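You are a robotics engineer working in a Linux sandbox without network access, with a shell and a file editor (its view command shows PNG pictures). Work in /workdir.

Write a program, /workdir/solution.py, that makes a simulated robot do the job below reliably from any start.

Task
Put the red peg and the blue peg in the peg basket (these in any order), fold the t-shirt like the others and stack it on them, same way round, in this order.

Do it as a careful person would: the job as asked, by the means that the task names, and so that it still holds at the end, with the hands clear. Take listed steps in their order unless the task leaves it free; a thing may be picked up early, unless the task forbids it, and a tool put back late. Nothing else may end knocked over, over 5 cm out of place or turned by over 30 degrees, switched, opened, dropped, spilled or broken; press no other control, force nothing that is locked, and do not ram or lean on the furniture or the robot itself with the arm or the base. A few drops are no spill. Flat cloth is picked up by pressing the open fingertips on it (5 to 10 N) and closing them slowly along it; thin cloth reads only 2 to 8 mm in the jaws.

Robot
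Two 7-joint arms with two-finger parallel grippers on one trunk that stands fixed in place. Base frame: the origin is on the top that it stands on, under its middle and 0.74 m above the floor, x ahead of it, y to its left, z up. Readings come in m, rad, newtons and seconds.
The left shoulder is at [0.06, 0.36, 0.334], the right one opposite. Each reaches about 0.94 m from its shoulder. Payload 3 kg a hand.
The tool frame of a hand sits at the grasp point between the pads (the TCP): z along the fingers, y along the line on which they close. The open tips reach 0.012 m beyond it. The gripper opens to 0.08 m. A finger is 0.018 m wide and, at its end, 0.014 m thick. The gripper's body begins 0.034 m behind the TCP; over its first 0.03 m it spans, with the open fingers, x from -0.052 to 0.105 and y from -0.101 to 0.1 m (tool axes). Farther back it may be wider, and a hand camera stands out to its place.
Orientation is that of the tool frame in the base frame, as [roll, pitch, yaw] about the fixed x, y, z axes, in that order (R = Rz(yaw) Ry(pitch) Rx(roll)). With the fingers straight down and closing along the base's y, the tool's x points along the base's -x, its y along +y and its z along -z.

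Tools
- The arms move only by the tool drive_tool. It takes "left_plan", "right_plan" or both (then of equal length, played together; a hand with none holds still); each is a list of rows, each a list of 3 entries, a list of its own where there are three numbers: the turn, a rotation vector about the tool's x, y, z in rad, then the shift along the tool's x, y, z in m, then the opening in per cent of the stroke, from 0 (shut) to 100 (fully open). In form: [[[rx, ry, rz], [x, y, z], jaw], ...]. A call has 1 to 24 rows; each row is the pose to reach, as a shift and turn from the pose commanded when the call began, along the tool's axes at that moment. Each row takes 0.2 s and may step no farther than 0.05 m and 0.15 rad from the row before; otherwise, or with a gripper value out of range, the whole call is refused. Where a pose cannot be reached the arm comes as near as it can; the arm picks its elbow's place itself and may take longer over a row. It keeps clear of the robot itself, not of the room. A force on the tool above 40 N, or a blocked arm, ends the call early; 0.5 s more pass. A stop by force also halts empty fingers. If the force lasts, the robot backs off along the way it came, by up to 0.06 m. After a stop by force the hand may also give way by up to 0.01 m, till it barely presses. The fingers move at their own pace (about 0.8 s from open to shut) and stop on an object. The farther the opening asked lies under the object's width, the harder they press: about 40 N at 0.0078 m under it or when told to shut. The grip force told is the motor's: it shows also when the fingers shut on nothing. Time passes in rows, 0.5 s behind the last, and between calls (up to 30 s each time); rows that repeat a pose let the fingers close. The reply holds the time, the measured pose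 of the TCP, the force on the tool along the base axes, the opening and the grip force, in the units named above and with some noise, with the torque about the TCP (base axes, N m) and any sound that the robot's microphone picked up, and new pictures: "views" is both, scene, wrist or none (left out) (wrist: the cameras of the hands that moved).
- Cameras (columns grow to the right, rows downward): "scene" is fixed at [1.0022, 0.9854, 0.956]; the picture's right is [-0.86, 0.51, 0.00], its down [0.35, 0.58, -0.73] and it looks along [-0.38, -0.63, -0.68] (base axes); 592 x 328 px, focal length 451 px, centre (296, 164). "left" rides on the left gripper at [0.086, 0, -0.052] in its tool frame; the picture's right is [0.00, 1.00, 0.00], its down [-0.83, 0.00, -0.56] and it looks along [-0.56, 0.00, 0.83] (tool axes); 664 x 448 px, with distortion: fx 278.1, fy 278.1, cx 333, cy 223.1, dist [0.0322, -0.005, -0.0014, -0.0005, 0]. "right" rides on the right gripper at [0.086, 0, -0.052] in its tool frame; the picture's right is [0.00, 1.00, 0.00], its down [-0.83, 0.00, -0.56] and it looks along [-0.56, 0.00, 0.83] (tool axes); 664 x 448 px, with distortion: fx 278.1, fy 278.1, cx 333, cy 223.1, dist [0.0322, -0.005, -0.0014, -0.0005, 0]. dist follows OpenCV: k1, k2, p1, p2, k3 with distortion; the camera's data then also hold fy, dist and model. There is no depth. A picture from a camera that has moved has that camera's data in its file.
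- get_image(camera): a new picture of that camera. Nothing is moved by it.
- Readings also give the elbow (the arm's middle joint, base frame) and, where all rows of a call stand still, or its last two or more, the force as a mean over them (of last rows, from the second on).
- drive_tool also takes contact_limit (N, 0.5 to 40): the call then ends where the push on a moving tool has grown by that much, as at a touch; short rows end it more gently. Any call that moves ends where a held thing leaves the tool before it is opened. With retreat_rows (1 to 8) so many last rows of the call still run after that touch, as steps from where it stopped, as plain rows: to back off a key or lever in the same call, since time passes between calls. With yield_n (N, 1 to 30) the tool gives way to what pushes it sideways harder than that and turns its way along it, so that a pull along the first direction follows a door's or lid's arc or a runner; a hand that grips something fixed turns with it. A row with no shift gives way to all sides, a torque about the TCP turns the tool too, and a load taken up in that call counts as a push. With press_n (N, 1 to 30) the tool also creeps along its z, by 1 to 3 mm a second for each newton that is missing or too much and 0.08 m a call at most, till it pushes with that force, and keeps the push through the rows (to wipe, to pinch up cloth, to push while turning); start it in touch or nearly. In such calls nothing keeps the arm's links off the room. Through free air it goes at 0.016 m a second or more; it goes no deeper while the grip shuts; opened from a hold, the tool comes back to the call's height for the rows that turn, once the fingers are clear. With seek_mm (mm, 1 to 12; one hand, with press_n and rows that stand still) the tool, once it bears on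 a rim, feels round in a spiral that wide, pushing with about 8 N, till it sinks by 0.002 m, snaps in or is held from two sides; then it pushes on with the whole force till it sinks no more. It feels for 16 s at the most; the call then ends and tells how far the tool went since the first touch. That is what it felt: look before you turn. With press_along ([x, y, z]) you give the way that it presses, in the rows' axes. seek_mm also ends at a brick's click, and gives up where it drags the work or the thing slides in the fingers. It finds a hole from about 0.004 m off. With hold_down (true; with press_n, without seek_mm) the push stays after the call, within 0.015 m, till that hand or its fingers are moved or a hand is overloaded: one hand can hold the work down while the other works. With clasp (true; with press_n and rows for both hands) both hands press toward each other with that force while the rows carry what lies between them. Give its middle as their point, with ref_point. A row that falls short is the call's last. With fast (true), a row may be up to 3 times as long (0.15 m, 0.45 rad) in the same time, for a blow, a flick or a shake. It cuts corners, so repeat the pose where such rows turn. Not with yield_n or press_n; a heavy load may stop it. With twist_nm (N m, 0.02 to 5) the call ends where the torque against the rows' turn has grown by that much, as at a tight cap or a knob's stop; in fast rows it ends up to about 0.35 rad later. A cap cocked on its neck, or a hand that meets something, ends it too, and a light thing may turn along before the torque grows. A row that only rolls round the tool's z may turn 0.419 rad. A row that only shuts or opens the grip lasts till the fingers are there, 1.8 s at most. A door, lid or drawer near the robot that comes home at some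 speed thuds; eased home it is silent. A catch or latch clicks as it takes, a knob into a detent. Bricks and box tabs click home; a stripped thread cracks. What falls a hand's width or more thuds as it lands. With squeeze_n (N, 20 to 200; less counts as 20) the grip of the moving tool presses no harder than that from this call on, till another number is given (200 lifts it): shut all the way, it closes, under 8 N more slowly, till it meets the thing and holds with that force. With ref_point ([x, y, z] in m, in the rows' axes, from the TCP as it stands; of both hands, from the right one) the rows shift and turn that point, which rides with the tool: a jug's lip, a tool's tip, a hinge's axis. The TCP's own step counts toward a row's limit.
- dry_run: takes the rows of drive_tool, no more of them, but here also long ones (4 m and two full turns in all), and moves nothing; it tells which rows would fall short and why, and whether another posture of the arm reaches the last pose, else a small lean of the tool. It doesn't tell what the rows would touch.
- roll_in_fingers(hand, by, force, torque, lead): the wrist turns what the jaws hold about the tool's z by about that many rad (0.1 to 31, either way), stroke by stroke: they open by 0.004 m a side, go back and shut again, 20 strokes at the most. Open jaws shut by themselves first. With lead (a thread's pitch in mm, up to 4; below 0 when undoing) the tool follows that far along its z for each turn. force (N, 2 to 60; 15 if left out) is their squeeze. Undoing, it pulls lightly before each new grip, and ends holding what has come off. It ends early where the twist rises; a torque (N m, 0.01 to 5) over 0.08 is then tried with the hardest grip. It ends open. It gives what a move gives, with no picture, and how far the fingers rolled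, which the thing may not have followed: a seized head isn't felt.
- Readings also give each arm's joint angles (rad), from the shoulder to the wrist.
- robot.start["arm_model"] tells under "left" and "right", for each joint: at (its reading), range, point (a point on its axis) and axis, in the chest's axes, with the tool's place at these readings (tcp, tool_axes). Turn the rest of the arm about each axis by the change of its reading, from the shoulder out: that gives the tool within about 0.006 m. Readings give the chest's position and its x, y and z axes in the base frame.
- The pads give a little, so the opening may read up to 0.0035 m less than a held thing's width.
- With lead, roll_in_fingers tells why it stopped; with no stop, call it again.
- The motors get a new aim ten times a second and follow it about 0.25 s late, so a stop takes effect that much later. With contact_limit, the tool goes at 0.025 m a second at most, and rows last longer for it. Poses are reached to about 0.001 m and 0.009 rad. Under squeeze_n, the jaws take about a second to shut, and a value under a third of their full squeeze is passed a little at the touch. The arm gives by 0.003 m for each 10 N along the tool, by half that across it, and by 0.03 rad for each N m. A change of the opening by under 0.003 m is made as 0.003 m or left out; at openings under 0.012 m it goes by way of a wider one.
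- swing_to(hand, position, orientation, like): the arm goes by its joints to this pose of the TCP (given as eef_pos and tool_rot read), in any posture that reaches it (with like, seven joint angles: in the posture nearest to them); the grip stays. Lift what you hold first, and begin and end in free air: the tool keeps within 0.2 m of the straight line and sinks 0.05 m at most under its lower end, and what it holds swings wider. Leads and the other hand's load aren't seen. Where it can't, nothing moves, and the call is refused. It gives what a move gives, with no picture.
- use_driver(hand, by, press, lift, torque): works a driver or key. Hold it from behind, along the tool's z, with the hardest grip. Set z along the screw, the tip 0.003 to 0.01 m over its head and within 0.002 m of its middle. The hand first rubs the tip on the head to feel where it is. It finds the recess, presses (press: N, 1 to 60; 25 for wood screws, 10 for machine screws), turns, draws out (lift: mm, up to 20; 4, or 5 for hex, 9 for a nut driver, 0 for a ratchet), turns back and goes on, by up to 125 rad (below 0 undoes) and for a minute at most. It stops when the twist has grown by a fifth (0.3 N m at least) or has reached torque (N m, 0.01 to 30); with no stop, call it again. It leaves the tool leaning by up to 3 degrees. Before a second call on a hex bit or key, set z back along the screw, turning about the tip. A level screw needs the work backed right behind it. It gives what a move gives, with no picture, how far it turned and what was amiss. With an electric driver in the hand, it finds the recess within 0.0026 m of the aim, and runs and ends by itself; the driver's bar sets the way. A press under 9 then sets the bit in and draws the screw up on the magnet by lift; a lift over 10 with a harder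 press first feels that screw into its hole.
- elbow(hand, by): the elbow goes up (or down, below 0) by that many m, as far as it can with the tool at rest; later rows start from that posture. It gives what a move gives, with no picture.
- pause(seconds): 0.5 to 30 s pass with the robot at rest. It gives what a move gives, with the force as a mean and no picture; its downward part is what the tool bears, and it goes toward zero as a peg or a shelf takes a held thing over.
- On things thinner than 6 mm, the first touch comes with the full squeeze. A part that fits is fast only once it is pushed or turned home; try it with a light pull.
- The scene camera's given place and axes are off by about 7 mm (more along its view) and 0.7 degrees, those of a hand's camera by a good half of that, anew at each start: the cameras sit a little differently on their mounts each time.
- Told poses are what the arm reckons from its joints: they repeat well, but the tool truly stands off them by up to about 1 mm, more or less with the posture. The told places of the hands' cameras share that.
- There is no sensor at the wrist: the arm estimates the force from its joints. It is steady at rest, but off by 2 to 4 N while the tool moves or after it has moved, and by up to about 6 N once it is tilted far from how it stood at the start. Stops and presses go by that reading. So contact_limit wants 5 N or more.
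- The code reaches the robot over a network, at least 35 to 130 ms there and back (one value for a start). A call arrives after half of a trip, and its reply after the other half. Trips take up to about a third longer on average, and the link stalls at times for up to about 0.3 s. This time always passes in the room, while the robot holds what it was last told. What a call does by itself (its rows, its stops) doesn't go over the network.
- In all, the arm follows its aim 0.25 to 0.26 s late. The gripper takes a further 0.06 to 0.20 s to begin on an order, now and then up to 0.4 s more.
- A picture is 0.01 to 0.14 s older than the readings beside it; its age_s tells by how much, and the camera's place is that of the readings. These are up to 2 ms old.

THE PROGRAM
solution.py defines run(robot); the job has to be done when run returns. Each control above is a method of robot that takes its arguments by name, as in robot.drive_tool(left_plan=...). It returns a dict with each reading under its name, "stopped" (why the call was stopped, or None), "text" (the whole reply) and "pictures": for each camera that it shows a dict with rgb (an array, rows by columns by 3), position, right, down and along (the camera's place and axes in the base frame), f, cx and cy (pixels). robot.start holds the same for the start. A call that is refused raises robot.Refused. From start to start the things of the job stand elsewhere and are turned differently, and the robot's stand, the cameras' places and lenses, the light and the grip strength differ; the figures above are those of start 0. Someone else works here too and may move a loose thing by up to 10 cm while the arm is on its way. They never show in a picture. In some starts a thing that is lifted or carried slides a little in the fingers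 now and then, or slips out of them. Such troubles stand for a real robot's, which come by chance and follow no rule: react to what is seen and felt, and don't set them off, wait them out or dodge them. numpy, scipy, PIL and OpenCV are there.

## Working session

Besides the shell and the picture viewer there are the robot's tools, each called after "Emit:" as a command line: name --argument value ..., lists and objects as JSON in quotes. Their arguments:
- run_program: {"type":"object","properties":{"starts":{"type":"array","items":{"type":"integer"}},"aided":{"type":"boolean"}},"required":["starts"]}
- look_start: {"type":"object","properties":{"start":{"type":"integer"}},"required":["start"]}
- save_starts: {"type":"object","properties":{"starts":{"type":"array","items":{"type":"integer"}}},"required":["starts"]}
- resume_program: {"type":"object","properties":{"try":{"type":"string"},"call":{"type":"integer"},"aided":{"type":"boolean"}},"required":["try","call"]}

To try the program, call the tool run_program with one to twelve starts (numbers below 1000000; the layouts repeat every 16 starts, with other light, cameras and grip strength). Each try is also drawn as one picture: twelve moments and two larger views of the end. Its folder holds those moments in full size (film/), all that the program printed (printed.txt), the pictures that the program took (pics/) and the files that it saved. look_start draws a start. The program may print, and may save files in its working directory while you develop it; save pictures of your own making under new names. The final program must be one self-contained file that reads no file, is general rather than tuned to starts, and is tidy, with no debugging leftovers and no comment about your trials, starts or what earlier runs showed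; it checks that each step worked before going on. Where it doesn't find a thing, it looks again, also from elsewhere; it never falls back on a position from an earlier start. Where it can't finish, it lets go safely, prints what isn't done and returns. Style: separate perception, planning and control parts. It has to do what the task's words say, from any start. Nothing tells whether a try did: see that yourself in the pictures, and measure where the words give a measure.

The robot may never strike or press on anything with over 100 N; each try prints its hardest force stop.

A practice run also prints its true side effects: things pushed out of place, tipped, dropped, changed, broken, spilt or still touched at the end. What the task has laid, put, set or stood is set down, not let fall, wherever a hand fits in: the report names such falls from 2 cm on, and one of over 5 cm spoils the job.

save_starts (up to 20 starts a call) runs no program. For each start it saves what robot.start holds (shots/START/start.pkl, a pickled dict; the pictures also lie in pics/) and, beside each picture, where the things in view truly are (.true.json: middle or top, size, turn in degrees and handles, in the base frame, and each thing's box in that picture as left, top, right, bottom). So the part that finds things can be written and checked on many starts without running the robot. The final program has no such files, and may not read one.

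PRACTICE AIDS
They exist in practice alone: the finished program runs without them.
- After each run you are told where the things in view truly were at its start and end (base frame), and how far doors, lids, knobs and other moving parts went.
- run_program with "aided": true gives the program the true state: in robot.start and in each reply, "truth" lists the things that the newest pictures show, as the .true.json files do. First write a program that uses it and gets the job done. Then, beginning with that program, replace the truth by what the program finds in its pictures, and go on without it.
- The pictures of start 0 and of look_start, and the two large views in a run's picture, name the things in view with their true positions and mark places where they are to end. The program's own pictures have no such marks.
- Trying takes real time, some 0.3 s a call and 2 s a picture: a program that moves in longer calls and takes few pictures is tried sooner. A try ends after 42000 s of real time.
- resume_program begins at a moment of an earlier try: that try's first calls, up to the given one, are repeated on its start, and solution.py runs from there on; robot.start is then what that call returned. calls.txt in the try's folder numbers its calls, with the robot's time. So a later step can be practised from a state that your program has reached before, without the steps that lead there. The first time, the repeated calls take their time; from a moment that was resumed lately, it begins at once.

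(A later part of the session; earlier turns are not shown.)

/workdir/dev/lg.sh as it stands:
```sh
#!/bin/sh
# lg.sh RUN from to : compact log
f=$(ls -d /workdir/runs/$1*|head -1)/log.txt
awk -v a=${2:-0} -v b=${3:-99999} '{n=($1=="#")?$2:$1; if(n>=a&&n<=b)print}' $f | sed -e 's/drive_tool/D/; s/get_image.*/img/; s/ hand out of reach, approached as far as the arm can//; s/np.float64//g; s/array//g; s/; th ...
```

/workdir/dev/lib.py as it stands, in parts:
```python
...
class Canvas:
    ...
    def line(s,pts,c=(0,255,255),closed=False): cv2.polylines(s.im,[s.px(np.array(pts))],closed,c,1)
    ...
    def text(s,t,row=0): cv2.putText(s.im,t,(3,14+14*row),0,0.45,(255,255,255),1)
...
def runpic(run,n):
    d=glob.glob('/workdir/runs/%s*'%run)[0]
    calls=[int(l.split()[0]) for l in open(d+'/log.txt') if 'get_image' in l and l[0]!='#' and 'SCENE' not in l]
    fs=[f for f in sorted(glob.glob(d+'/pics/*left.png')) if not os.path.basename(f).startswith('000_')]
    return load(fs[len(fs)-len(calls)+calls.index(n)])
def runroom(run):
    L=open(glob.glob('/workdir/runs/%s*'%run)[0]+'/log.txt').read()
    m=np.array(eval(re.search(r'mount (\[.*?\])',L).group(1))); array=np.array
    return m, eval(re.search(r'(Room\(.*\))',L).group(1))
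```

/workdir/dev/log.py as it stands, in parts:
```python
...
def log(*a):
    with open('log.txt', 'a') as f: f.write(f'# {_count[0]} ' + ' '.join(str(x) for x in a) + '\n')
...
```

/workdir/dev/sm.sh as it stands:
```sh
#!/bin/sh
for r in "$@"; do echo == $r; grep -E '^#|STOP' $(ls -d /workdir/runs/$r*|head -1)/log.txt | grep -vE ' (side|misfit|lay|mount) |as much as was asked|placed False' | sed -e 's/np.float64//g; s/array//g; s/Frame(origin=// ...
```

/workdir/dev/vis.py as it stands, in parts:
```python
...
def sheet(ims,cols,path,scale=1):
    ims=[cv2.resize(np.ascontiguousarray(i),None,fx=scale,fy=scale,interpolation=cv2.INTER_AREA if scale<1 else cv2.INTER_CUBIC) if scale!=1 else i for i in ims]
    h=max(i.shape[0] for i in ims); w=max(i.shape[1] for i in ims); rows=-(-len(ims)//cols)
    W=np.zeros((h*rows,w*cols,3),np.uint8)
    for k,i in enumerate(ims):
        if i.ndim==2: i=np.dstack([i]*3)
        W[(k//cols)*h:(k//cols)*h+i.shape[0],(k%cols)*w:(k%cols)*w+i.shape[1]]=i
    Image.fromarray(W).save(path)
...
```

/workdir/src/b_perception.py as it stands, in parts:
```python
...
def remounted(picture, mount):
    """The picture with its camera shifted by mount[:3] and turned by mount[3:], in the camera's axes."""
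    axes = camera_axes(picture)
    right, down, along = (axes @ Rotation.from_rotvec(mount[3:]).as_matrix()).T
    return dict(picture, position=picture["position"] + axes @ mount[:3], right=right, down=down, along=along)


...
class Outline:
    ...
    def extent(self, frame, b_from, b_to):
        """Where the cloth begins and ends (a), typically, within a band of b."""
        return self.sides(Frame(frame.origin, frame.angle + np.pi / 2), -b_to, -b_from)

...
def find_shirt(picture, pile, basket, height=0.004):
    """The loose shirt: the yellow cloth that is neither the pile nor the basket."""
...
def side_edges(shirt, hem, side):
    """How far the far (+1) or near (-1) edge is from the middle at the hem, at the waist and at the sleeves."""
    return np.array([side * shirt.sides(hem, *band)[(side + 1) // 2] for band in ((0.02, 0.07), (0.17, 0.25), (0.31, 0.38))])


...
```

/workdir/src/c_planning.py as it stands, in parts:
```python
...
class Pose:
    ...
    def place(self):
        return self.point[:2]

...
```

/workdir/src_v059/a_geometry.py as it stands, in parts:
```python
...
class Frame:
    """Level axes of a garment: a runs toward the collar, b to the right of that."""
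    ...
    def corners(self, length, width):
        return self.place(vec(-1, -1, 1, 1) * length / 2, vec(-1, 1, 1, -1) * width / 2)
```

```bash
cd /workdir; sh dev/sm.sh 060_start107 060_start97 060_start94 060_start103 2>&1 | cut -c1-1800; python3 dev/fin.py 060_start107 060_start97 060_start94 060_start103
```

```text
== 060_start107
14 Room(pile=([ 0.11465625, -0.2669453 ]), angle=(1.2035533366918036)), basket=([ 0.76390728, -0.16035137]));44 None 0 0 0;50 heap 0 0 0;61 line 1 0 0;73 diagonal 1 0 0;85 sleeves 1 0 0;96 line 2 0 0;109 diagonal 2 0 0;121 sleeves 2 0 0;134 hem 2 1 0;134 un -0.002;134 flat;134 edges [0.171, 0.176, 0.219, 0.216];144 edges [0.149, 0.118, 0.103, 0.102];155 edges [0.07, 0.085, 0.089, 0.094];163 slid ([ 0.39224444, -0.45212913]), angle=(1.5631276090899096));163 edges [0.171, 0.172, 0.239, 0.239];174 edges [0.078, 0.082, 0.073, 0.073];183 swing -0.002 -0.007;189 bundle;189 size 0.238 0.182 0.174 -0.0;201 askew;201 size 0.233 0.182 0.175 0.11;220 stacked [-0.005 -0.017] [ 0.01  -0.001  0.008  0.009];222 stacked [-0.005 -0.017] [ 0.01  -0.001  0.008  0.009];
== 060_start97
13 Room(pile=([ 0.09981439, -0.27553123]), angle=(1.8157754055309443)), basket=([ 0.76582866, -0.18078847]));43 None 0 0 0;49 heap 0 0 0;60 line 1 0 0;71 line 2 0 0;77 setback the left hand holds nothing;82 line 2 0 1;88 setback the left hand holds nothing;93 line 2 0 2;104 line 3 0 0;116 diagonal 3 0 0;128 sleeves 3 0 0;143 diagonal 3 0 0;155 sleeves 3 0 0;168 hem 3 1 0;168 un 0.01;168 flat;168 edges [0.169, 0.177, 0.219, 0.218];179 edges [0.083, 0.101, 0.107, 0.109];187 slid ([ 0.39438947, -0.45202846]), angle=(1.5871121143369746));187 edges [0.172, 0.173, 0.233, 0.225];199 edges [0.084, 0.099, 0.108, 0.108];208 swing -0.015 -0.007;215 bundle;215 size 0.244 0.212 0.206 0.04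;226 askew;226 size 0.239 0.216 0.207 0.09;245 stacked [-0.014  0.015] [0.008 0.012 0.009 0.017];247 stacked [-0.014  0.015] [0.008 0.012 0.009 0.017];
== 060_start94
14 Room(pile=([ 0.0995791 , -0.26960522]), angle=(1.815775422175701)), basket=([ 0.7871328 , -0.20055512]));44 None 0 0 0;50 heap 0 0 0;61 line 1 0 0;72 line 2 0 0;82 line 3 0 0;94 diagonal 3 0 0;106 sleeves 3 0 0;118 diagonal 3 0 0;131 hem 3 1 0;131 un 0.004 up True;143 page 3 0 0;156 hem 3 1 0;156 un 0.033;168 sleeves 3 1 0;181 hem 3 2 0;181 un 0.006;181 flat;181 edges [0.173, 0.175, 0.211, 0.208];187 drive_tool t=405.2 STOP stopped in row 1 (left hand): the force on the tool passed its limit at 67 N (the ;193 edges [0.085, 0.096, 0.097, 0.096];201 slid ([ 0.39054548, -0.44957644]), angle=(1.5775631287170266));201 edges [0.172, 0.173, 0.2, 0.212];213 edges [0.088, 0.095, 0.102, 0.106];222 swing 0.01 -0.001;229 bundle;229 size 0.244 0.194 0.189 0.01;240 askew;240 size 0.238 0.196 0.191 0.1;261 stacked [-0.001  0.006] [0.004 0.003 0.007 0.006];263 stacked [-0.001  0.006] [0.004 0.003 0.007 0.006];
== 060_start103
12 Room(pile=([ 0.05561922, -0.25064673]), angle=(1.1902889302504462)), basket=([ 0.75317668, -0.2075338 ]));42 None 0 0 0;48 heap 0 0 0;59 line 1 0 0;71 line 2 0 0;83 diagonal 2 0 0;95 sleeves 2 0 0;100 drive_tool t=197.1 STOP stopped in row 1 (left hand): the force on the tool passed its limit at 47 N (the ;106 line 3 0 0;118 diagonal 3 0 0;131 hem 3 1 0;131 un 0.005;131 flat;131 edges [0.17, 0.172, 0.195, 0.196];137 setback the left hand holds nothing;142 edges [0.172, 0.179, 0.2, 0.2];148 setback the left hand holds nothing;153 edges [0.175, 0.181, 0.201, 0.202];165 edges [0.08, 0.094, 0.106, 0.108];173 slid ([ 0.39181838, -0.44937858]), angle=(1.5921125928133368));173 edges [0.173, 0.173, 0.23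, 0.236];184 edges [0.079, 0.089, 0.098, 0.103];193 swing -0.001 -0.003;199 bundle;199 size 0.239 0.206 0.202 0.03;211 askew;211 size 0.236 0.21 0.204 0.06;231 stacked [0.003 0.003] [0.007 0.008 0.008 0.02 ];233 stacked [0.003 0.003] [0.007 0.008 0.008 0.02 ];
20
```

View /workdir/view/a.png

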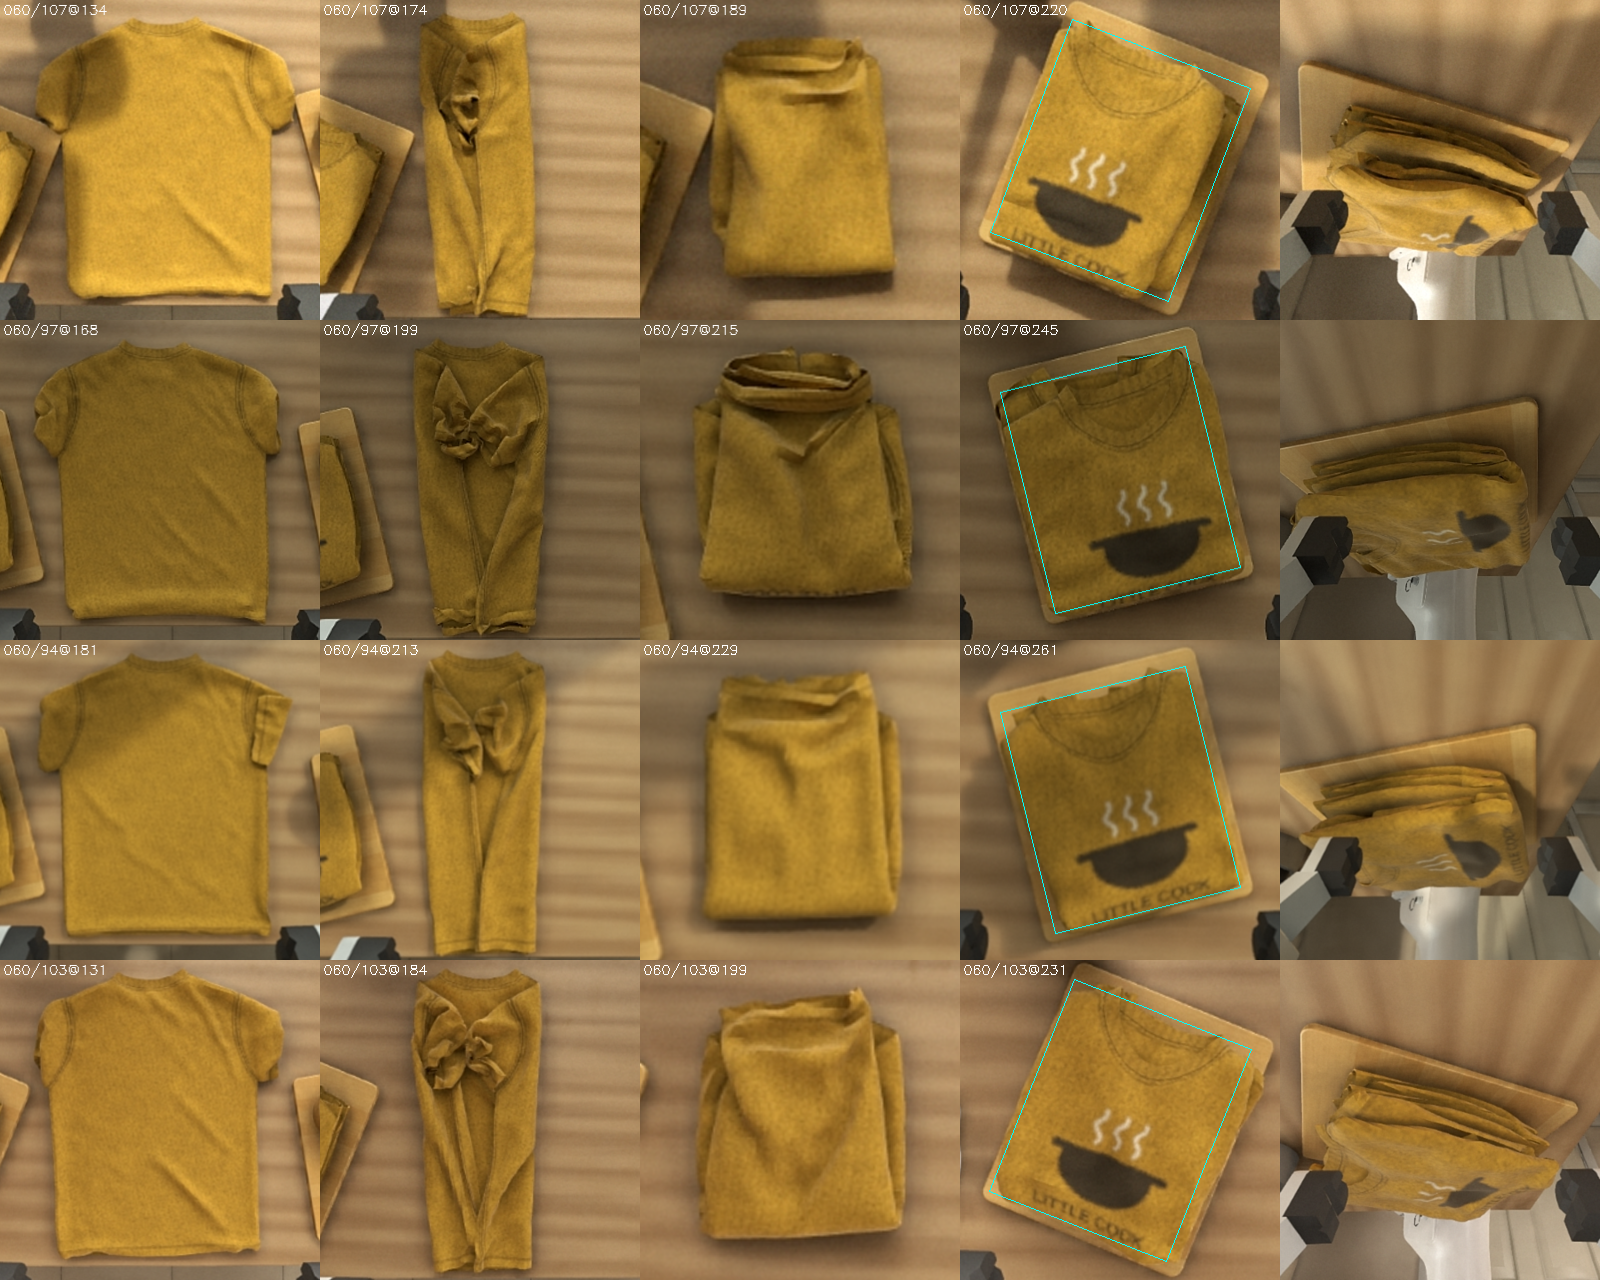

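```bash
cd /workdir; sh dev/lg.sh 060_start94 181 190 330; echo; sh dev/lg.sh 060_start103 131 149 230 | grep -v "misfit\|swing_to"; echo;  sh dev/lg.sh 060_start103 95 102 330; grep " side " runs/060_start107/log.txt | sed 's/np.float64//g'
```

```text
181 img
# 181 look hem 3 2 0
# 181 misfit [(0.04), (0.213), (0.201)] area 0.164 length 0.549 None
# 181 placed True Frame(origin=([ 0.46300967, -0.44904775]), angle=(1.578092080864253)) uneven 0.006 up False
# 181 flat
# 181 edges [0.173, 0.175, 0.211, 0.208]
# 181 side -1 left cuff [ 0.323 -0.213] ((-1.56), ([-0.12,  0.1 ]))
# 181 side -1 right corner [ 0.026 -0.171] ((1.58), ([-0.,  0.]))
182 D t=401.2 l:[0.253,-0.127,0.045] y-1.57 o27.9 F[0,1,2] q[0.9,0.2,0.0,2.8,0.5,0.3,-0.3] r:[0.296,-0.424,0.043] y1.58 o27.6 F[-1,-2,3] q[0.4,0.5,0.2,2.3,-0.2,0.4,-1.7]
183 D t=402.3 l:[0.252,-0.128,0.026] y-1.56 o27.9 F[0,0,2] q[0.9,0.3,0.1,2.8,0.6,0.2,-0.4] r:[0.296,-0.423,0.025] y1.58 o27.6 F[-2,-2,0] q[0.4,0.5,0.1,2.3,-0.2,0.3,-1.7]
184 D t=403.1 l:[0.252,-0.128,0.021] y-1.57 o27.9 F[1,1,2] q[0.9,0.3,0.1,2.8,0.6,0.2,-0.4] r:[0.296,-0.425,0.02] y1.58 o27.6 F[2,-2,2] q[0.4,0.5,0.1,2.3,-0.2,0.3,-1.7]
185 D t=403.8 l:[0.252,-0.128,0.019] y-1.56 o27.6 F[-1,1,5] q[0.9,0.3,0.1,2.8,0.6,0.2,-0.4] r:[0.296,-0.424,0.016] y1.57 o27.6 F[1,-1,2] q[0.4,0.6,0.1,2.3,-0.2,0.3,-1.7]
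186 D t=404.5 l:[0.252,-0.128,0.019] y-1.56 o27.6 F[0,-1,5] q[0.9,0.3,0.1,2.8,0.6,0.2,-0.4] r:[0.297,-0.424,0.014] y1.57 o27.6 F[-1,-1,8] q[0.4,0.6,0.1,2.3,-0.2,0.3,-1.7]
187 D t=405.2 l:[0.252,-0.129,0.019] y-1.56 o26.7 F[0,0,4] q[0.9,0.3,0.1,2.8,0.6,0.2,-0.4] r:[0.296,-0.424,0.015] y1.58 o2.2 F[0,-1,4] q[0.4,0.6,0.1,2.3,-0.2,0.3,-1.7] STOP stopped in row 1 (left hand): the force on the tool passed its limit at 67 N (the readings are from after the stop)
188 D t=406.4 l:[0.252,-0.128,0.018] y-1.56 o2.8 F[0,1,3] q[0.9,0.3,0.1,2.8,0.6,0.2,-0.4] r:[0.296,-0.424,0.015] y1.58 o2.2 F[0,-1,5] q[0.4,0.6,0.1,2.3,-0.2,0.3,-1.7]
189 D t=408.6 l:[0.444,-0.142,0.025] y-1.56 o2.8 F[0,0,2] q[0.6,0.3,-0.1,2.6,0.4,0.3,-0.7] r:[0.458,-0.425,0.026] y1.58 o2.2 F[1,-2,2] q[0.4,0.9,0.2,1.6,-0.2,0.7,-1.7]
190 D t=409.7 l:[0.443,-0.141,0.025] y-1.56 o15.8 F[0,-1,1] q[0.6,0.3,-0.1,2.6,0.4,0.3,-0.7] r:[0.458,-0.426,0.026] y1.57 o16.4 F[-2,0,3] q[0.4,0.9,0.2,1.6,-0.2,0.7,-1.6]

131 img
# 131 look hem 3 1 0
# 131 placed True Frame(origin=([ 0.44868641, -0.44775032]), angle=(1.599420759743416)) uneven 0.005 up False
# 131 flat
# 131 edges [0.17, 0.172, 0.195, 0.196]
# 131 side -1 left cuff [ 0.34  -0.199] ((-1.79), ([0.05, 0.24]))
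# 131 side -1 right corner [ 0.027 -0.168] ((1.6), ([-0.,  0.]))
132 D t=277.7 l:[0.245,-0.115,0.043] y-1.78 o28.3 F[2,0,0] q[0.9,0.2,0.1,2.7,-0.1,0.4,0.0] r:[0.284,-0.425,0.042] y1.60 o28.3 F[-1,1,0] q[0.6,0.5,-0.0,2.3,0.1,0.4,-1.9]
133 D t=278.9 l:[0.244,-0.113,0.026] y-1.79 o28.3 F[1,0,-1] q[0.9,0.3,0.1,2.7,-0.1,0.4,0.0] r:[0.284,-0.425,0.024] y1.60 o28.3 F[-1,-2,1] q[0.6,0.5,-0.0,2.3,0.1,0.3,-1.9]
134 D t=279.8 l:[0.244,-0.114,0.021] y-1.80 o28.3 F[1,1,2] q[0.9,0.3,0.1,2.7,-0.1,0.4,0.0] r:[0.283,-0.426,0.02] y1.59 o28.3 F[-1,-2,3] q[0.6,0.5,-0.0,2.3,0.1,0.3,-1.9]
135 D t=280.5 l:[0.244,-0.114,0.02] y-1.79 o28.1 F[-1,2,10] q[0.9,0.3,0.1,2.7,-0.1,0.4,0.0] r:[0.284,-0.425,0.016] y1.60 o28.3 F[-2,0,0] q[0.6,0.5,-0.0,2.3,0.1,0.3,-1.9]
136 D t=281.3 l:[0.244,-0.114,0.02] y-1.79 o28.1 F[-1,2,10] q[0.9,0.3,0.1,2.7,-0.1,0.4,0.0] r:[0.284,-0.425,0.014] y1.60 o28.3 F[-1,-2,6] q[0.6,0.5,-0.0,2.3,0.1,0.3,-1.9]
137 D t=282.4 l:[0.245,-0.116,0.02] y-1.79 o0.0 F[4,1,8] q[0.9,0.3,0.1,2.7,-0.1,0.4,0.0] r:[0.284,-0.425,0.015] y1.60 o2.3 F[-1,-1,5] q[0.6,0.5,-0.0,2.3,0.1,0.3,-1.9]
# 137 setback the left hand holds nothing
138 D t=284.0 l:[0.245,-0.116,0.02] y-1.79 o0.0 F[4,1,8] q[0.9,0.3,0.1,2.7,-0.1,0.4,0.0] r:[0.284,-0.425,0.015] y1.60 o40.3 F[-2,0,2] q[0.6,0.5,-0.0,2.3,0.1,0.3,-1.9]
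139 D t=286.5 l:[0.245,-0.116,0.022] y-1.79 o39.8 F[1,-1,0] q[0.9,0.3,0.1,2.7,-0.1,0.4,0.0] r:[0.284,-0.425,0.015] y1.60 o40.3 F[-2,0,2] q[0.6,0.5,-0.0,2.3,0.1,0.3,-1.9]
140 D t=290.3 l:[0.223,-0.248,0.133] y-1.79 o40.0 F[2,0,-1] q[0.8,0.2,0.1,2.3,-0.1,0.9,-0.0] r:[0.109,-0.586,0.247] y-0.03 o80.1 F[0,1,0] q[0.3,-0.2,-0.2,2.6,-0.1,0.8,-0.6]
141 D t=293.8 l:[0.461,-0.311,0.451] y-1.57 o80.1 F[2,-1,-1] q[0.6,0.4,-0.0,1.2,-0.1,2.1,-0.3] r:[0.029,-0.66,0.297] y-0.78 o80.1 F[-1,0,-1] q[0.1,-0.3,-0.3,2.5,-0.1,1.0,-0.1]
142 img
# 142 edges [0.172, 0.179, 0.2, 0.2]
# 142 side -1 left cuff [ 0.34  -0.201] ((-1.79), ([0.05, 0.24]))
# 142 side -1 right corner [ 0.026 -0.17 ] ((1.6), ([-0.,  0.]))
143 D t=299.2 l:[0.243,-0.113,0.043] y-1.79 o27.6 F[1,0,0] q[0.8,0.2,0.1,2.8,-0.1,0.4,0.0] r:[0.282,-0.427,0.042] y1.60 o28.3 F[-2,0,0] q[0.6,0.5,-0.1,2.3,0.1,0.4,-1.9]
144 D t=300.4 l:[0.243,-0.114,0.026] y-1.79 o27.6 F[1,0,0] q[0.8,0.3,0.1,2.7,-0.1,0.4,0.0] r:[0.281,-0.426,0.024] y1.60 o28.3 F[0,0,1] q[0.6,0.5,-0.0,2.3,0.1,0.3,-1.9]
145 D t=301.1 l:[0.243,-0.114,0.021] y-1.79 o27.6 F[1,0,2] q[0.8,0.3,0.1,2.7,-0.1,0.4,0.1] r:[0.282,-0.426,0.02] y1.60 o28.3 F[-1,0,0] q[0.6,0.5,-0.0,2.3,0.1,0.3,-1.9]
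146 D t=301.9 l:[0.242,-0.114,0.02] y-1.79 o27.8 F[1,2,10] q[0.8,0.3,0.1,2.7,-0.1,0.4,0.1] r:[0.282,-0.426,0.016] y1.61 o28.3 F[0,0,1] q[0.6,0.5,-0.0,2.3,0.1,0.3,-1.9]
147 D t=302.6 l:[0.242,-0.114,0.02] y-1.79 o27.8 F[1,2,9] q[0.8,0.3,0.1,2.7,-0.2,0.4,0.1] r:[0.282,-0.426,0.014] y1.60 o28.3 F[-1,1,5] q[0.6,0.5,-0.0,2.3,0.1,0.3,-1.9]
148 D t=303.8 l:[0.243,-0.115,0.02] y-1.80 o0.0 F[3,1,9] q[0.8,0.3,0.1,2.7,-0.1,0.4,0.1] r:[0.283,-0.426,0.014] y1.60 o2.3 F[0,2,8] q[0.6,0.5,-0.0,2.3,0.1,0.3,-1.9]
# 148 setback the left hand holds nothing
149 D t=305.4 l:[0.243,-0.115,0.02] y-1.80 o0.0 F[3,1,9] q[0.8,0.3,0.1,2.7,-0.1,0.4,0.1] r:[0.283,-0.426,0.015] y1.60 o40.3 F[-1,0,1] q[0.6,0.5,-0.0,2.3,0.1,0.3,-1.9]

95 img
# 95 look sleeves 2 0 0
# 95 misfit [(0.187), (0.187), (0.202)] area 0.07 length 0.447 None
96 D t=193.5 l:[0.232,-0.186,0.044] y-2.66 o55.1 F[0,0,1] q[0.7,0.3,0.2,2.7,0.3,0.2,-1.2] r:[0.031,-0.659,0.301] y-0.78 o79.8 F[-1,-2,0] q[0.2,-0.3,-0.4,2.5,-0.1,1.0,-0.1]
97 D t=194.6 l:[0.233,-0.19,0.025] y-2.66 o55.1 F[0,0,1] q[0.7,0.4,0.3,2.7,0.3,0.1,-1.2] r:[0.031,-0.659,0.301] y-0.78 o79.8 F[-1,-2,0] q[0.2,-0.3,-0.4,2.5,-0.1,1.0,-0.1]
98 D t=195.4 l:[0.232,-0.189,0.023] y-2.66 o55.1 F[1,0,2] q[0.7,0.4,0.2,2.7,0.2,0.1,-1.2] r:[0.031,-0.659,0.301] y-0.78 o79.8 F[-2,-1,0] q[0.2,-0.3,-0.4,2.5,-0.1,1.0,-0.1]
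99 D t=196.2 l:[0.232,-0.19,0.021] y-2.66 o55.6 F[-1,2,25] q[0.7,0.4,0.2,2.6,0.2,0.1,-1.2] r:[0.031,-0.659,0.301] y-0.78 o79.8 F[-2,-1,0] q[0.2,-0.3,-0.4,2.5,-0.1,1.0,-0.1]
100 D t=197.1 l:[0.231,-0.187,0.021] y-2.66 o25.0 F[-2,0,0] q[0.7,0.4,0.3,2.6,0.3,0.2,-1.2] r:[0.031,-0.659,0.301] y-0.78 o79.8 F[-2,0,0] q[0.2,-0.3,-0.4,2.5,-0.1,1.0,-0.1] STOP stopped in row 1 (left hand): the force on the tool passed its limit at 47 N (the readings are from after the stop)
101 D t=197.9 l:[0.232,-0.189,0.021] y-2.66 o2.3 F[0,0,-1] q[0.7,0.4,0.3,2.6,0.3,0.1,-1.2] r:[0.031,-0.659,0.301] y-0.78 o79.8 F[-2,0,0] q[0.2,-0.3,-0.4,2.5,-0.1,1.0,-0.1]
102 D t=202.1 l:[0.398,-0.316,0.548] y-1.20 o2.3 F[0,-1,-1] q[0.3,-0.0,0.3,1.6,0.0,1.6,0.2] r:[0.03,-0.659,0.301] y-0.78 o79.8 F[-2,0,0] q[0.2,-0.3,-0.4,2.5,-0.1,1.0,-0.1]
# 134 side -1 left cuff [ 0.323 -0.221] None
# 134 side -1 right corner [ 0.029 -0.17 ] ((1.58), array([-0.,  0.]))
# 134 side -1 right cuff [ 0.323 -0.221] ((1.46), array([-0.02, -0.15]))
# 144 side -1 right corner [ 0.032 -0.161] ((1.58), array([-0.,  0.]))
# 163 side 1 left cuff [0.342 0.247] ((-0.01), array([0., 0.]))
# 163 side 1 right corner [0.021 0.17 ] ((1.56), array([0., 0.]))
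```

```bash
cd /workdir; python3 - <<'E'
import re,glob,collections
H={'left':'l','right':'r'}
tot=collections.Counter(); 
for f in sorted(glob.glob('runs/0[2-6]*/log.txt')):
    prev=None
    for l in open(f):
        if l[0]=='#' or 'drive_tool' not in l: continue
        m=re.search(r'\((left|right) hand\): the force on the tool passed its limit at (\d+)',l)
        def part(l,h):
            x=re.search(h+r':\[([-\d.,]+)\] y(\S+) o([\d.]+) F\[([-\d,]+)\] q\[([-\d.,]+)\]',l); return x and x.groups()
        if m and int(m.group(2))>35:
            h=H[m.group(1)]; p=part(l,h); q=prev and part(prev,h)
            print(f[5:17],l.split()[0],h,m.group(2),'N',p,'prev',q and q[2:4], re.search(r'row (\d+)',l).group(1))
        if prev:
          for h in 'lr':
            p,q=part(l,h),part(prev,h)
            if p and q and float(q[2])>20 and float(p[2])<10 and float(q[0].split(',')[2])<0.03:
                j=list(map(float,p[4].split(','))); tot[(h,min(abs(j[5]),0.5),abs(j[4])>=0.3)]+=1
        prev=l
print(sorted(tot.items()))
E
```

```text
021_start44/ 22 l 48 N ('0.359,-0.217,0.022', '-0.95', '5.3', '1,0,6', '1.1,0.5,-0.5,2.6,-0.7,-0.2,1.2') prev ('40.3', '-6,0,30') 1
029_start48/ 172 l 57 N ('0.425,-0.13,0.019', '-2.04', '2.5', '0,0,7', '0.1,0.4,0.4,2.8,0.8,-0.1,-1.6') prev ('2.7', '0,6,27') 8
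029_start58/ 77 l 48 N ('0.46,-0.201,0.015', '-1.95', '4.4', '-2,-1,7', '0.3,0.4,0.1,2.5,-0.2,0.2,-0.6') prev ('55.0', '1,-1,5') 1
032_start67/ 110 l 47 N ('0.653,-0.112,0.019', '-1.57', '2.3', '0,0,3', '-0.2,0.5,0.2,2.5,0.5,-0.0,-1.3') prev ('27.9', '-3,-1,19') 1
032_start74/ 100 l 49 N ('0.255,-0.155,0.016', '-1.54', '15.7', '1,0,5', '1.1,0.4,-0.1,2.8,0.4,0.0,-0.1') prev ('44.9', '-2,1,9') 1
042_start58/ 27 l 50 N ('0.241,-0.128,0.016', '-1.56', '27.6', '-1,0,3', '0.9,0.3,-0.0,2.8,-0.5,0.0,0.6') prev ('27.8', '0,2,10') 1
045_start77/ 161 l 48 N ('0.253,-0.112,0.017', '-1.56', '3.2', '0,0,3', '1.4,0.4,-0.6,2.9,-0.6,-0.3,0.7') prev ('28.1', '-4,4,30') 1
045_start78/ 519 l 50 N ('0.266,-0.127,0.019', '-1.57', '28.0', '-1,-1,4', '0.8,0.3,0.0,2.7,0.4,0.3,-0.2') prev ('28.0', '-1,-2,3') 1
045_start80/ 151 l 49 N ('0.261,-0.12,0.016', '-1.60', '2.6', '0,1,9', '0.4,0.4,0.2,2.6,-2.0,0.1,1.7') prev ('27.3', '-3,2,24') 1
045_start83/ 91 r 40 N ('0.284,-0.021,0.016', '-0.35', '12.3', '2,0,0', '0.9,0.7,0.3,2.1,-0.4,0.3,1.1') prev ('55.4', '-2,-4,10') 1
059_start91/ 198 l 51 N ('0.28,-0.219,0.025', '-3.11', '40.1', '1,-2,6', '0.5,0.4,0.3,2.6,0.2,0.2,-1.7') prev ('40.2', '-3,-2,22') 1
059_start91/ 320 l 49 N ('0.693,-0.109,0.027', '-0.51', '4.6', '-2,-2,2', '0.1,0.5,-0.3,2.5,-0.4,-0.2,0.5') prev ('55.2', '-6,-4,14') 1
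060_start103 100 l 47 N ('0.231,-0.187,0.021', '-2.66', '25.0', '-2,0,0', '0.7,0.4,0.3,2.6,0.3,0.2,-1.2') prev ('55.6', '-1,2,25') 1
060_start94/ 187 l 67 N ('0.252,-0.129,0.019', '-1.56', '26.7', '0,0,4', '0.9,0.3,0.1,2.8,0.6,0.2,-0.4') prev ('27.6', '0,-1,5') 1
[(('l', 0.0, False), 1), (('l', 0.0, True), 9), (('l', 0.1, False), 14), (('l', 0.1, True), 21), (('l', 0.2, False), 50), (('l', 0.2, True), 70), (('l', 0.3, False), 25), (('l', 0.3, True), 55), (('l', 0.4, False), 29), (('l', 0.4, True), 5), (('l', 0.5, False), 126), (('l', 0.5, True), 74), (('r', 0.0, False), 4), (('r', 0.0, True), 5), (('r', 0.1, False), 16), (('r', 0.1, True), 7), (('r', 0.2, False), 4), (('r', 0.3, False), 41), (('r', 0.3, True), 37), (('r', 0.4, False), 37), (('r', 0.4, True), 54), (('r', 0.5, False), 90), (('r', 0.5, True), 95)]
```

```bash
cd /workdir; sh dev/lg.sh 060_start103 153 161 130 | grep -v "misfit\|swing_to";  sh dev/lg.sh 060_start97 71 88 130 | grep -v "misfit\|swing_to"; sh dev/lg.sh 059_start99 253 258 130; cat > /tmp/h6.py <<'E'
exec(open('/workdir/dev/lib.py').read())
out=[]
for r,n,k in (('060_start103',131,136),('060_start103',142,147),('060_start103',153,158),('060_start97',71,76),('060_start97',82,87),('060_start94',181,186),('059_start99',252,257),('060_start107',163,168)):
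    m,room=runroom(r)
    l=[x for x in open(f'/workdir/runs/{r}/log.txt') if x.startswith(f'{k} ')][0]
    x=re.search(r'l:\[([-\d.,]+)\] y(\S+) o([\d.]+)',l); p=np.array(eval(x.group(1))); yaw=float(x.group(2)); o=float(x.group(3))/1000
    c=Canvas(remounted(runpic(r,n),m),box=(p[0]-0.16,p[0]+0.16,p[1]-0.16,p[1]+0.16),res=0.0008)
    f=Frame(p[:2],yaw)
    for s in (-1,1): c.line(Frame(f.place(0,s*(o/2+0.007)),yaw).corners(0.018,0.014),closed=True)
    c.line(f.corners(0.07,0.2),(255,0,0),True)
    c.text(f'{r}@{n}'); out.append(c.im)
sheet(out,4,'/workdir/view/a.png')
E
python3 /tmp/h6.py
```

```text
153 img
# 153 edges [0.175, 0.181, 0.201, 0.202]
# 153 side -1 left cuff [ 0.336 -0.201] ((-1.92), ([0.08, 0.24]))
# 153 side -1 right corner [ 0.026 -0.174] ((1.6), ([-0.,  0.]))
154 D t=320.6 l:[0.247,-0.116,0.043] y-1.92 o28.6 F[0,0,0] q[0.8,0.2,0.1,2.7,-0.2,0.4,-0.0] r:[0.278,-0.428,0.041] y1.60 o27.8 F[0
155 D t=321.8 l:[0.242,-0.118,0.026] y-1.92 o28.6 F[1,0,0] q[0.8,0.3,0.1,2.7,-0.2,0.4,0.0] r:[0.278,-0.426,0.024] y1.60 o27.8 F[0,
156 D t=322.7 l:[0.242,-0.118,0.022] y-1.91 o28.6 F[1,0,1] q[0.8,0.3,0.1,2.7,-0.2,0.4,0.0] r:[0.278,-0.427,0.02] y1.60 o27.8 F[1,-
157 D t=323.5 l:[0.242,-0.119,0.02] y-1.92 o28.3 F[-2,1,12] q[0.8,0.3,0.1,2.7,-0.3,0.4,0.0] r:[0.278,-0.427,0.015] y1.60 o27.8 F[0
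158 D t=324.2 l:[0.242,-0.119,0.02] y-1.92 o28.3 F[-1,0,11] q[0.8,0.3,0.1,2.7,-0.3,0.4,0.0] r:[0.278,-0.426,0.014] y1.60 o27.6 F[0
159 D t=325.4 l:[0.243,-0.12,0.02] y-1.92 o1.8 F[3,1,10] q[0.8,0.3,0.1,2.7,-0.2,0.4,0.0] r:[0.279,-0.426,0.015] y1.60 o2.3 F[0,0,5
160 D t=327.5 l:[0.407,-0.127,0.022] y-1.92 o1.8 F[2,0,0] q[0.5,0.3,-0.1,2.7,-0.4,0.4,-0.3] r:[0.443,-0.424,0.023] y1.60 o2.3 F[-1
161 D t=328.5 l:[0.406,-0.127,0.022] y-1.92 o15.9 F[2,0,-1] q[0.5,0.3,-0.1,2.7,-0.4,0.4,-0.3] r:[0.442,-0.424,0.023] y1.60 o16.4 F
71 img
# 71 look line 2 0 0
72 D t=129.8 l:[0.75,0.12,0.043] y0.63 o55.0 F[-1,0,1] q[-0.2,0.4,-0.3,2.5,0.4,0.3,0.6] r:[0.464,-0.269,0.043] y1.27 o55.0 F[1,0,-
73 D t=131.0 l:[0.75,0.12,0.024] y0.63 o55.0 F[-1,-1,0] q[-0.3,0.4,-0.2,2.5,0.4,0.3,0.5] r:[0.461,-0.27,0.025] y1.27 o55.0 F[1,0,0
74 D t=131.8 l:[0.749,0.12,0.02] y0.63 o55.0 F[0,-2,0] q[-0.3,0.5,-0.2,2.5,0.4,0.2,0.5] r:[0.461,-0.269,0.019] y1.27 o55.0 F[2,-1,
75 D t=132.6 l:[0.749,0.12,0.015] y0.64 o55.0 F[-1,-1,-1] q[-0.3,0.5,-0.2,2.5,0.4,0.2,0.5] r:[0.463,-0.269,0.016] y1.27 o55.0 F[3,
76 D t=133.4 l:[0.749,0.119,0.013] y0.63 o55.0 F[-2,-1,0] q[-0.3,0.5,-0.2,2.5,0.4,0.2,0.5] r:[0.462,-0.269,0.014] y1.27 o55.0 F[1,
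77 D t=135.9 l:[0.749,0.119,0.013] y0.63 o0.0 F[-2,0,0] q[-0.3,0.5,-0.2,2.5,0.4,0.2,0.5] r:[0.462,-0.269,0.014] y1.27 o5.0 F[1,0,3
# 77 setback the left hand holds nothing
78 D t=137.2 l:[0.749,0.119,0.013] y0.63 o0.0 F[-2,0,1] q[-0.3,0.5,-0.2,2.5,0.4,0.2,0.5] r:[0.462,-0.269,0.014] y1.27 o40.0 F[2,0,
79 D t=138.4 l:[0.749,0.119,0.013] y0.63 o40.0 F[-2,-1,1] q[-0.3,0.5,-0.2,2.5,0.4,0.2,0.5] r:[0.462,-0.269,0.014] y1.27 o40.0 F[2,
80 D t=143.5 l:[0.816,0.106,0.14] y0.63 o40.0 F[-2,-1,-1] q[-0.1,0.3,-0.4,2.3,0.2,0.6,0.7] r:[0.033,-0.659,0.301] y-0.78 o80.0 F[1
81 D t=147.7 l:[0.459,-0.311,0.459] y-1.57 o80.0 F[-2,0,-1] q[0.5,0.4,0.1,1.1,-0.2,2.2,-0.3] r:[0.032,-0.659,0.301] y-0.78 o80.0 F
82 img
# 82 look line 2 0 1
83 D t=153.9 l:[0.739,0.119,0.042] y0.71 o55.0 F[-1,0,0] q[-0.2,0.4,-0.3,2.5,0.4,0.3,0.6] r:[0.464,-0.263,0.043] y1.27 o55.0 F[2,0
84 D t=155.9 l:[0.74,0.12,0.024] y0.71 o55.0 F[-2,-1,0] q[-0.2,0.4,-0.3,2.5,0.5,0.2,0.6] r:[0.464,-0.264,0.026] y1.27 o55.0 F[2,0,
85 D t=157.4 l:[0.74,0.119,0.019] y0.71 o55.0 F[-2,-1,0] q[-0.2,0.5,-0.2,2.5,0.5,0.2,0.6] r:[0.464,-0.263,0.018] y1.27 o55.0 F[1,-
86 D t=158.2 l:[0.74,0.119,0.016] y0.71 o55.0 F[-2,-1,0] q[-0.3,0.5,-0.2,2.5,0.5,0.2,0.6] r:[0.464,-0.264,0.016] y1.27 o55.0 F[1,0
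87 D t=159.1 l:[0.74,0.12,0.012] y0.72 o55.0 F[-2,-1,1] q[-0.3,0.5,-0.2,2.5,0.5,0.2,0.6] r:[0.465,-0.263,0.014] y1.27 o55.2 F[2,-1
88 D t=164.7 l:[0.74,0.12,0.012] y0.72 o0.0 F[-3,-1,0] q[-0.3,0.5,-0.2,2.5,0.5,0.2,0.6] r:[0.465,-0.263,0.014] y1.27 o6.8 F[3,1,3]
# 88 setback the left hand holds nothing
253 D t=594.5 l:[0.609,-0.112,0.045] y-1.58 o28.0 F[-1,0,-2] q[0.1,0.4,-0.1,2.5,-0.5,0.2,-0.3] r:[0.553,-0.426,0.041] y1.57 o28.0 
254 D t=595.8 l:[0.607,-0.11,0.026] y-1.58 o28.0 F[0,0,-1] q[0.1,0.4,-0.1,2.5,-0.5,0.2,-0.3] r:[0.554,-0.426,0.025] y1.56 o28.0 F[
255 D t=597.4 l:[0.606,-0.109,0.021] y-1.57 o28.0 F[1,0,2] q[0.1,0.4,-0.1,2.5,-0.5,0.2,-0.3] r:[0.553,-0.426,0.018] y1.57 o28.0 F[
256 D t=598.3 l:[0.607,-0.11,0.02] y-1.59 o28.0 F[-2,0,6] q[0.1,0.4,-0.1,2.5,-0.5,0.2,-0.3] r:[0.553,-0.426,0.016] y1.57 o28.0 F[1
257 D t=599.1 l:[0.607,-0.11,0.02] y-1.59 o28.0 F[-1,-1,7] q[0.1,0.4,-0.1,2.5,-0.5,0.2,-0.3] r:[0.555,-0.427,0.015] y1.56 o28.3 F[
258 D t=600.4 l:[0.606,-0.11,0.018] y-1.59 o0.0 F[-1,-2,4] q[0.1,0.4,-0.1,2.5,-0.5,0.1,-0.3] r:[0.555,-0.426,0.015] y1.56 o2.5 F[-
# 258 setback the left hand holds nothing
```

View /workdir/view/a.png

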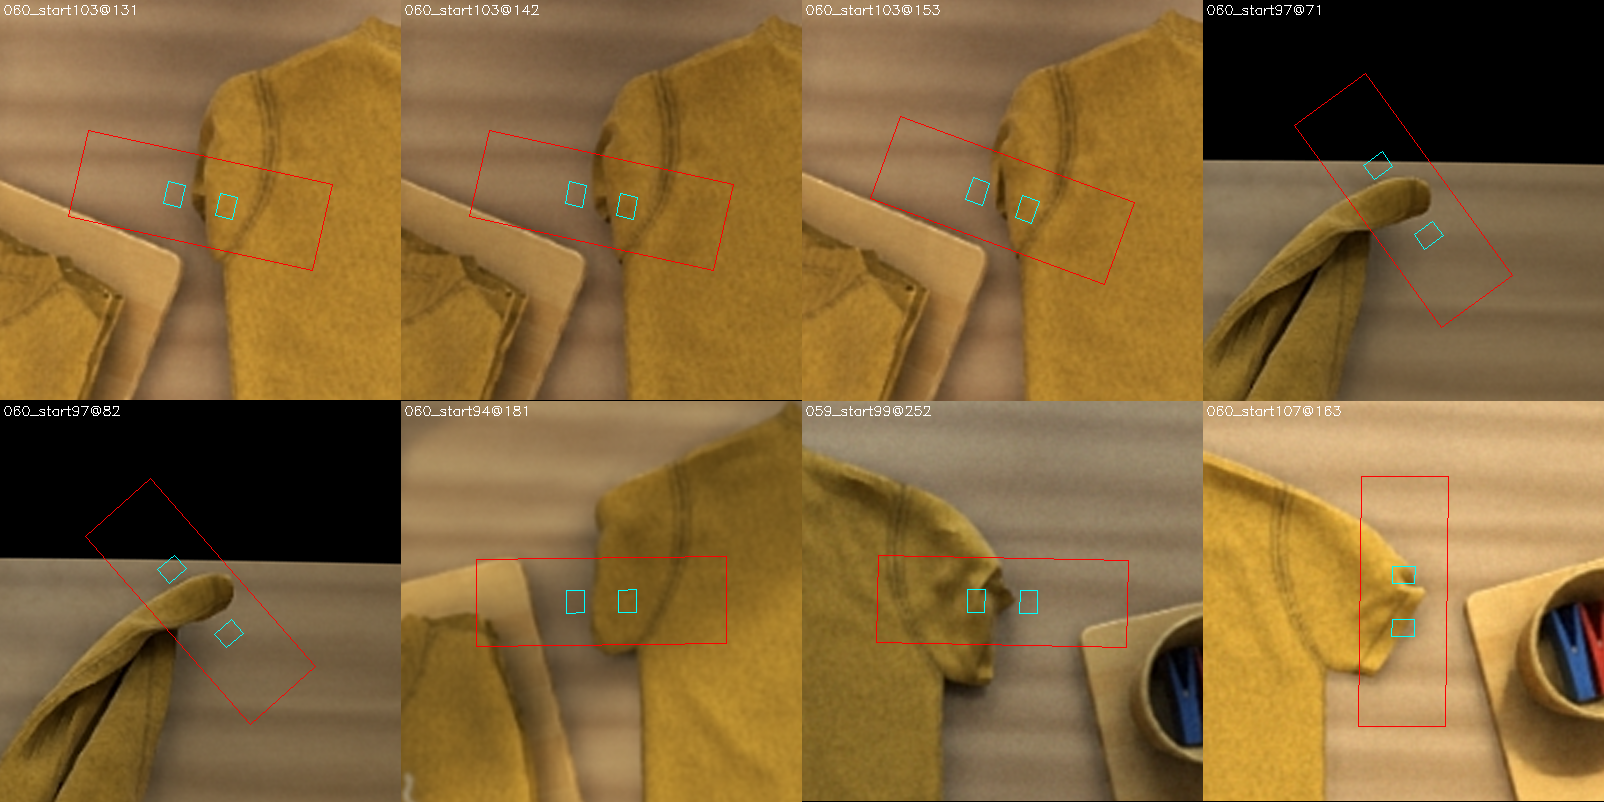

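```bash
cd /workdir; cp -r src src_v060; cat > /tmp/h4.py <<'E'
exec(open('/workdir/dev/lib.py').read())
for r in sys.argv[1:]:
    m,room=runroom(r)
    L=open(glob.glob('/workdir/runs/%s*'%r)[0]+'/log.txt').read(); array=np.array
    for x in re.finditer(r'# (\d+) slid (Frame\(.*\))',L):
        hem=eval(x.group(2)); n=int(x.group(1))
        rest=L[x.end():]; y=re.search(r'# \d+ swing',rest)
        if not y: continue
        n2=int(re.findall(r'# (\d+) edges',rest[:y.start()])[-1])
        s,s2=(find_shirt(remounted(runpic(r,k),m),room.pile,room.basket) for k in (n,n2))
        print(r,'near',side_edges(s,hem,-1).round(3),'width',(side_edges(s2,hem,-1)+side_edges(s2,hem,1)).round(3),'ext',s2.extent(hem,-0.06,0.06).round(3),re.search(r'size (.*)',rest).group(1))
E
python3 /tmp/h4.py 059_start93 059_start99 059_start95 060_start107 060_start97 060_start94 060_start103
```

```text
059_start93 near [0.081 0.085 0.08 ] width [0.152 0.17  0.174] ext [-0.007  0.457] 0.252 0.199 0.182 -0.05
059_start99 near [0.075 0.086 0.087] width [0.148 0.17  0.174] ext [-0.008  0.453] 0.24 0.197 0.18 -0.07
059_start95 near [0.078 0.084 0.087] width [0.153 0.17  0.183] ext [-0.014  0.455] 0.246 0.194 0.182 -0.02
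060_start107 near [0.073 0.089 0.099] width [0.146 0.166 0.168] ext [-0.005  0.461] 0.238 0.182 0.174 -0.0
060_start97 near [0.082 0.097 0.101] width [0.157 0.192 0.206] ext [-0.002  0.448] 0.244 0.212 0.206 0.04
060_start94 near [0.08  0.093 0.092] width [0.16  0.178 0.184] ext [-0.007  0.461] 0.244 0.194 0.189 0.01
060_start103 near [0.077 0.088 0.105] width [0.153 0.171 0.194] ext [-0.003  0.462] 0.239 0.206 0.202 0.03
```

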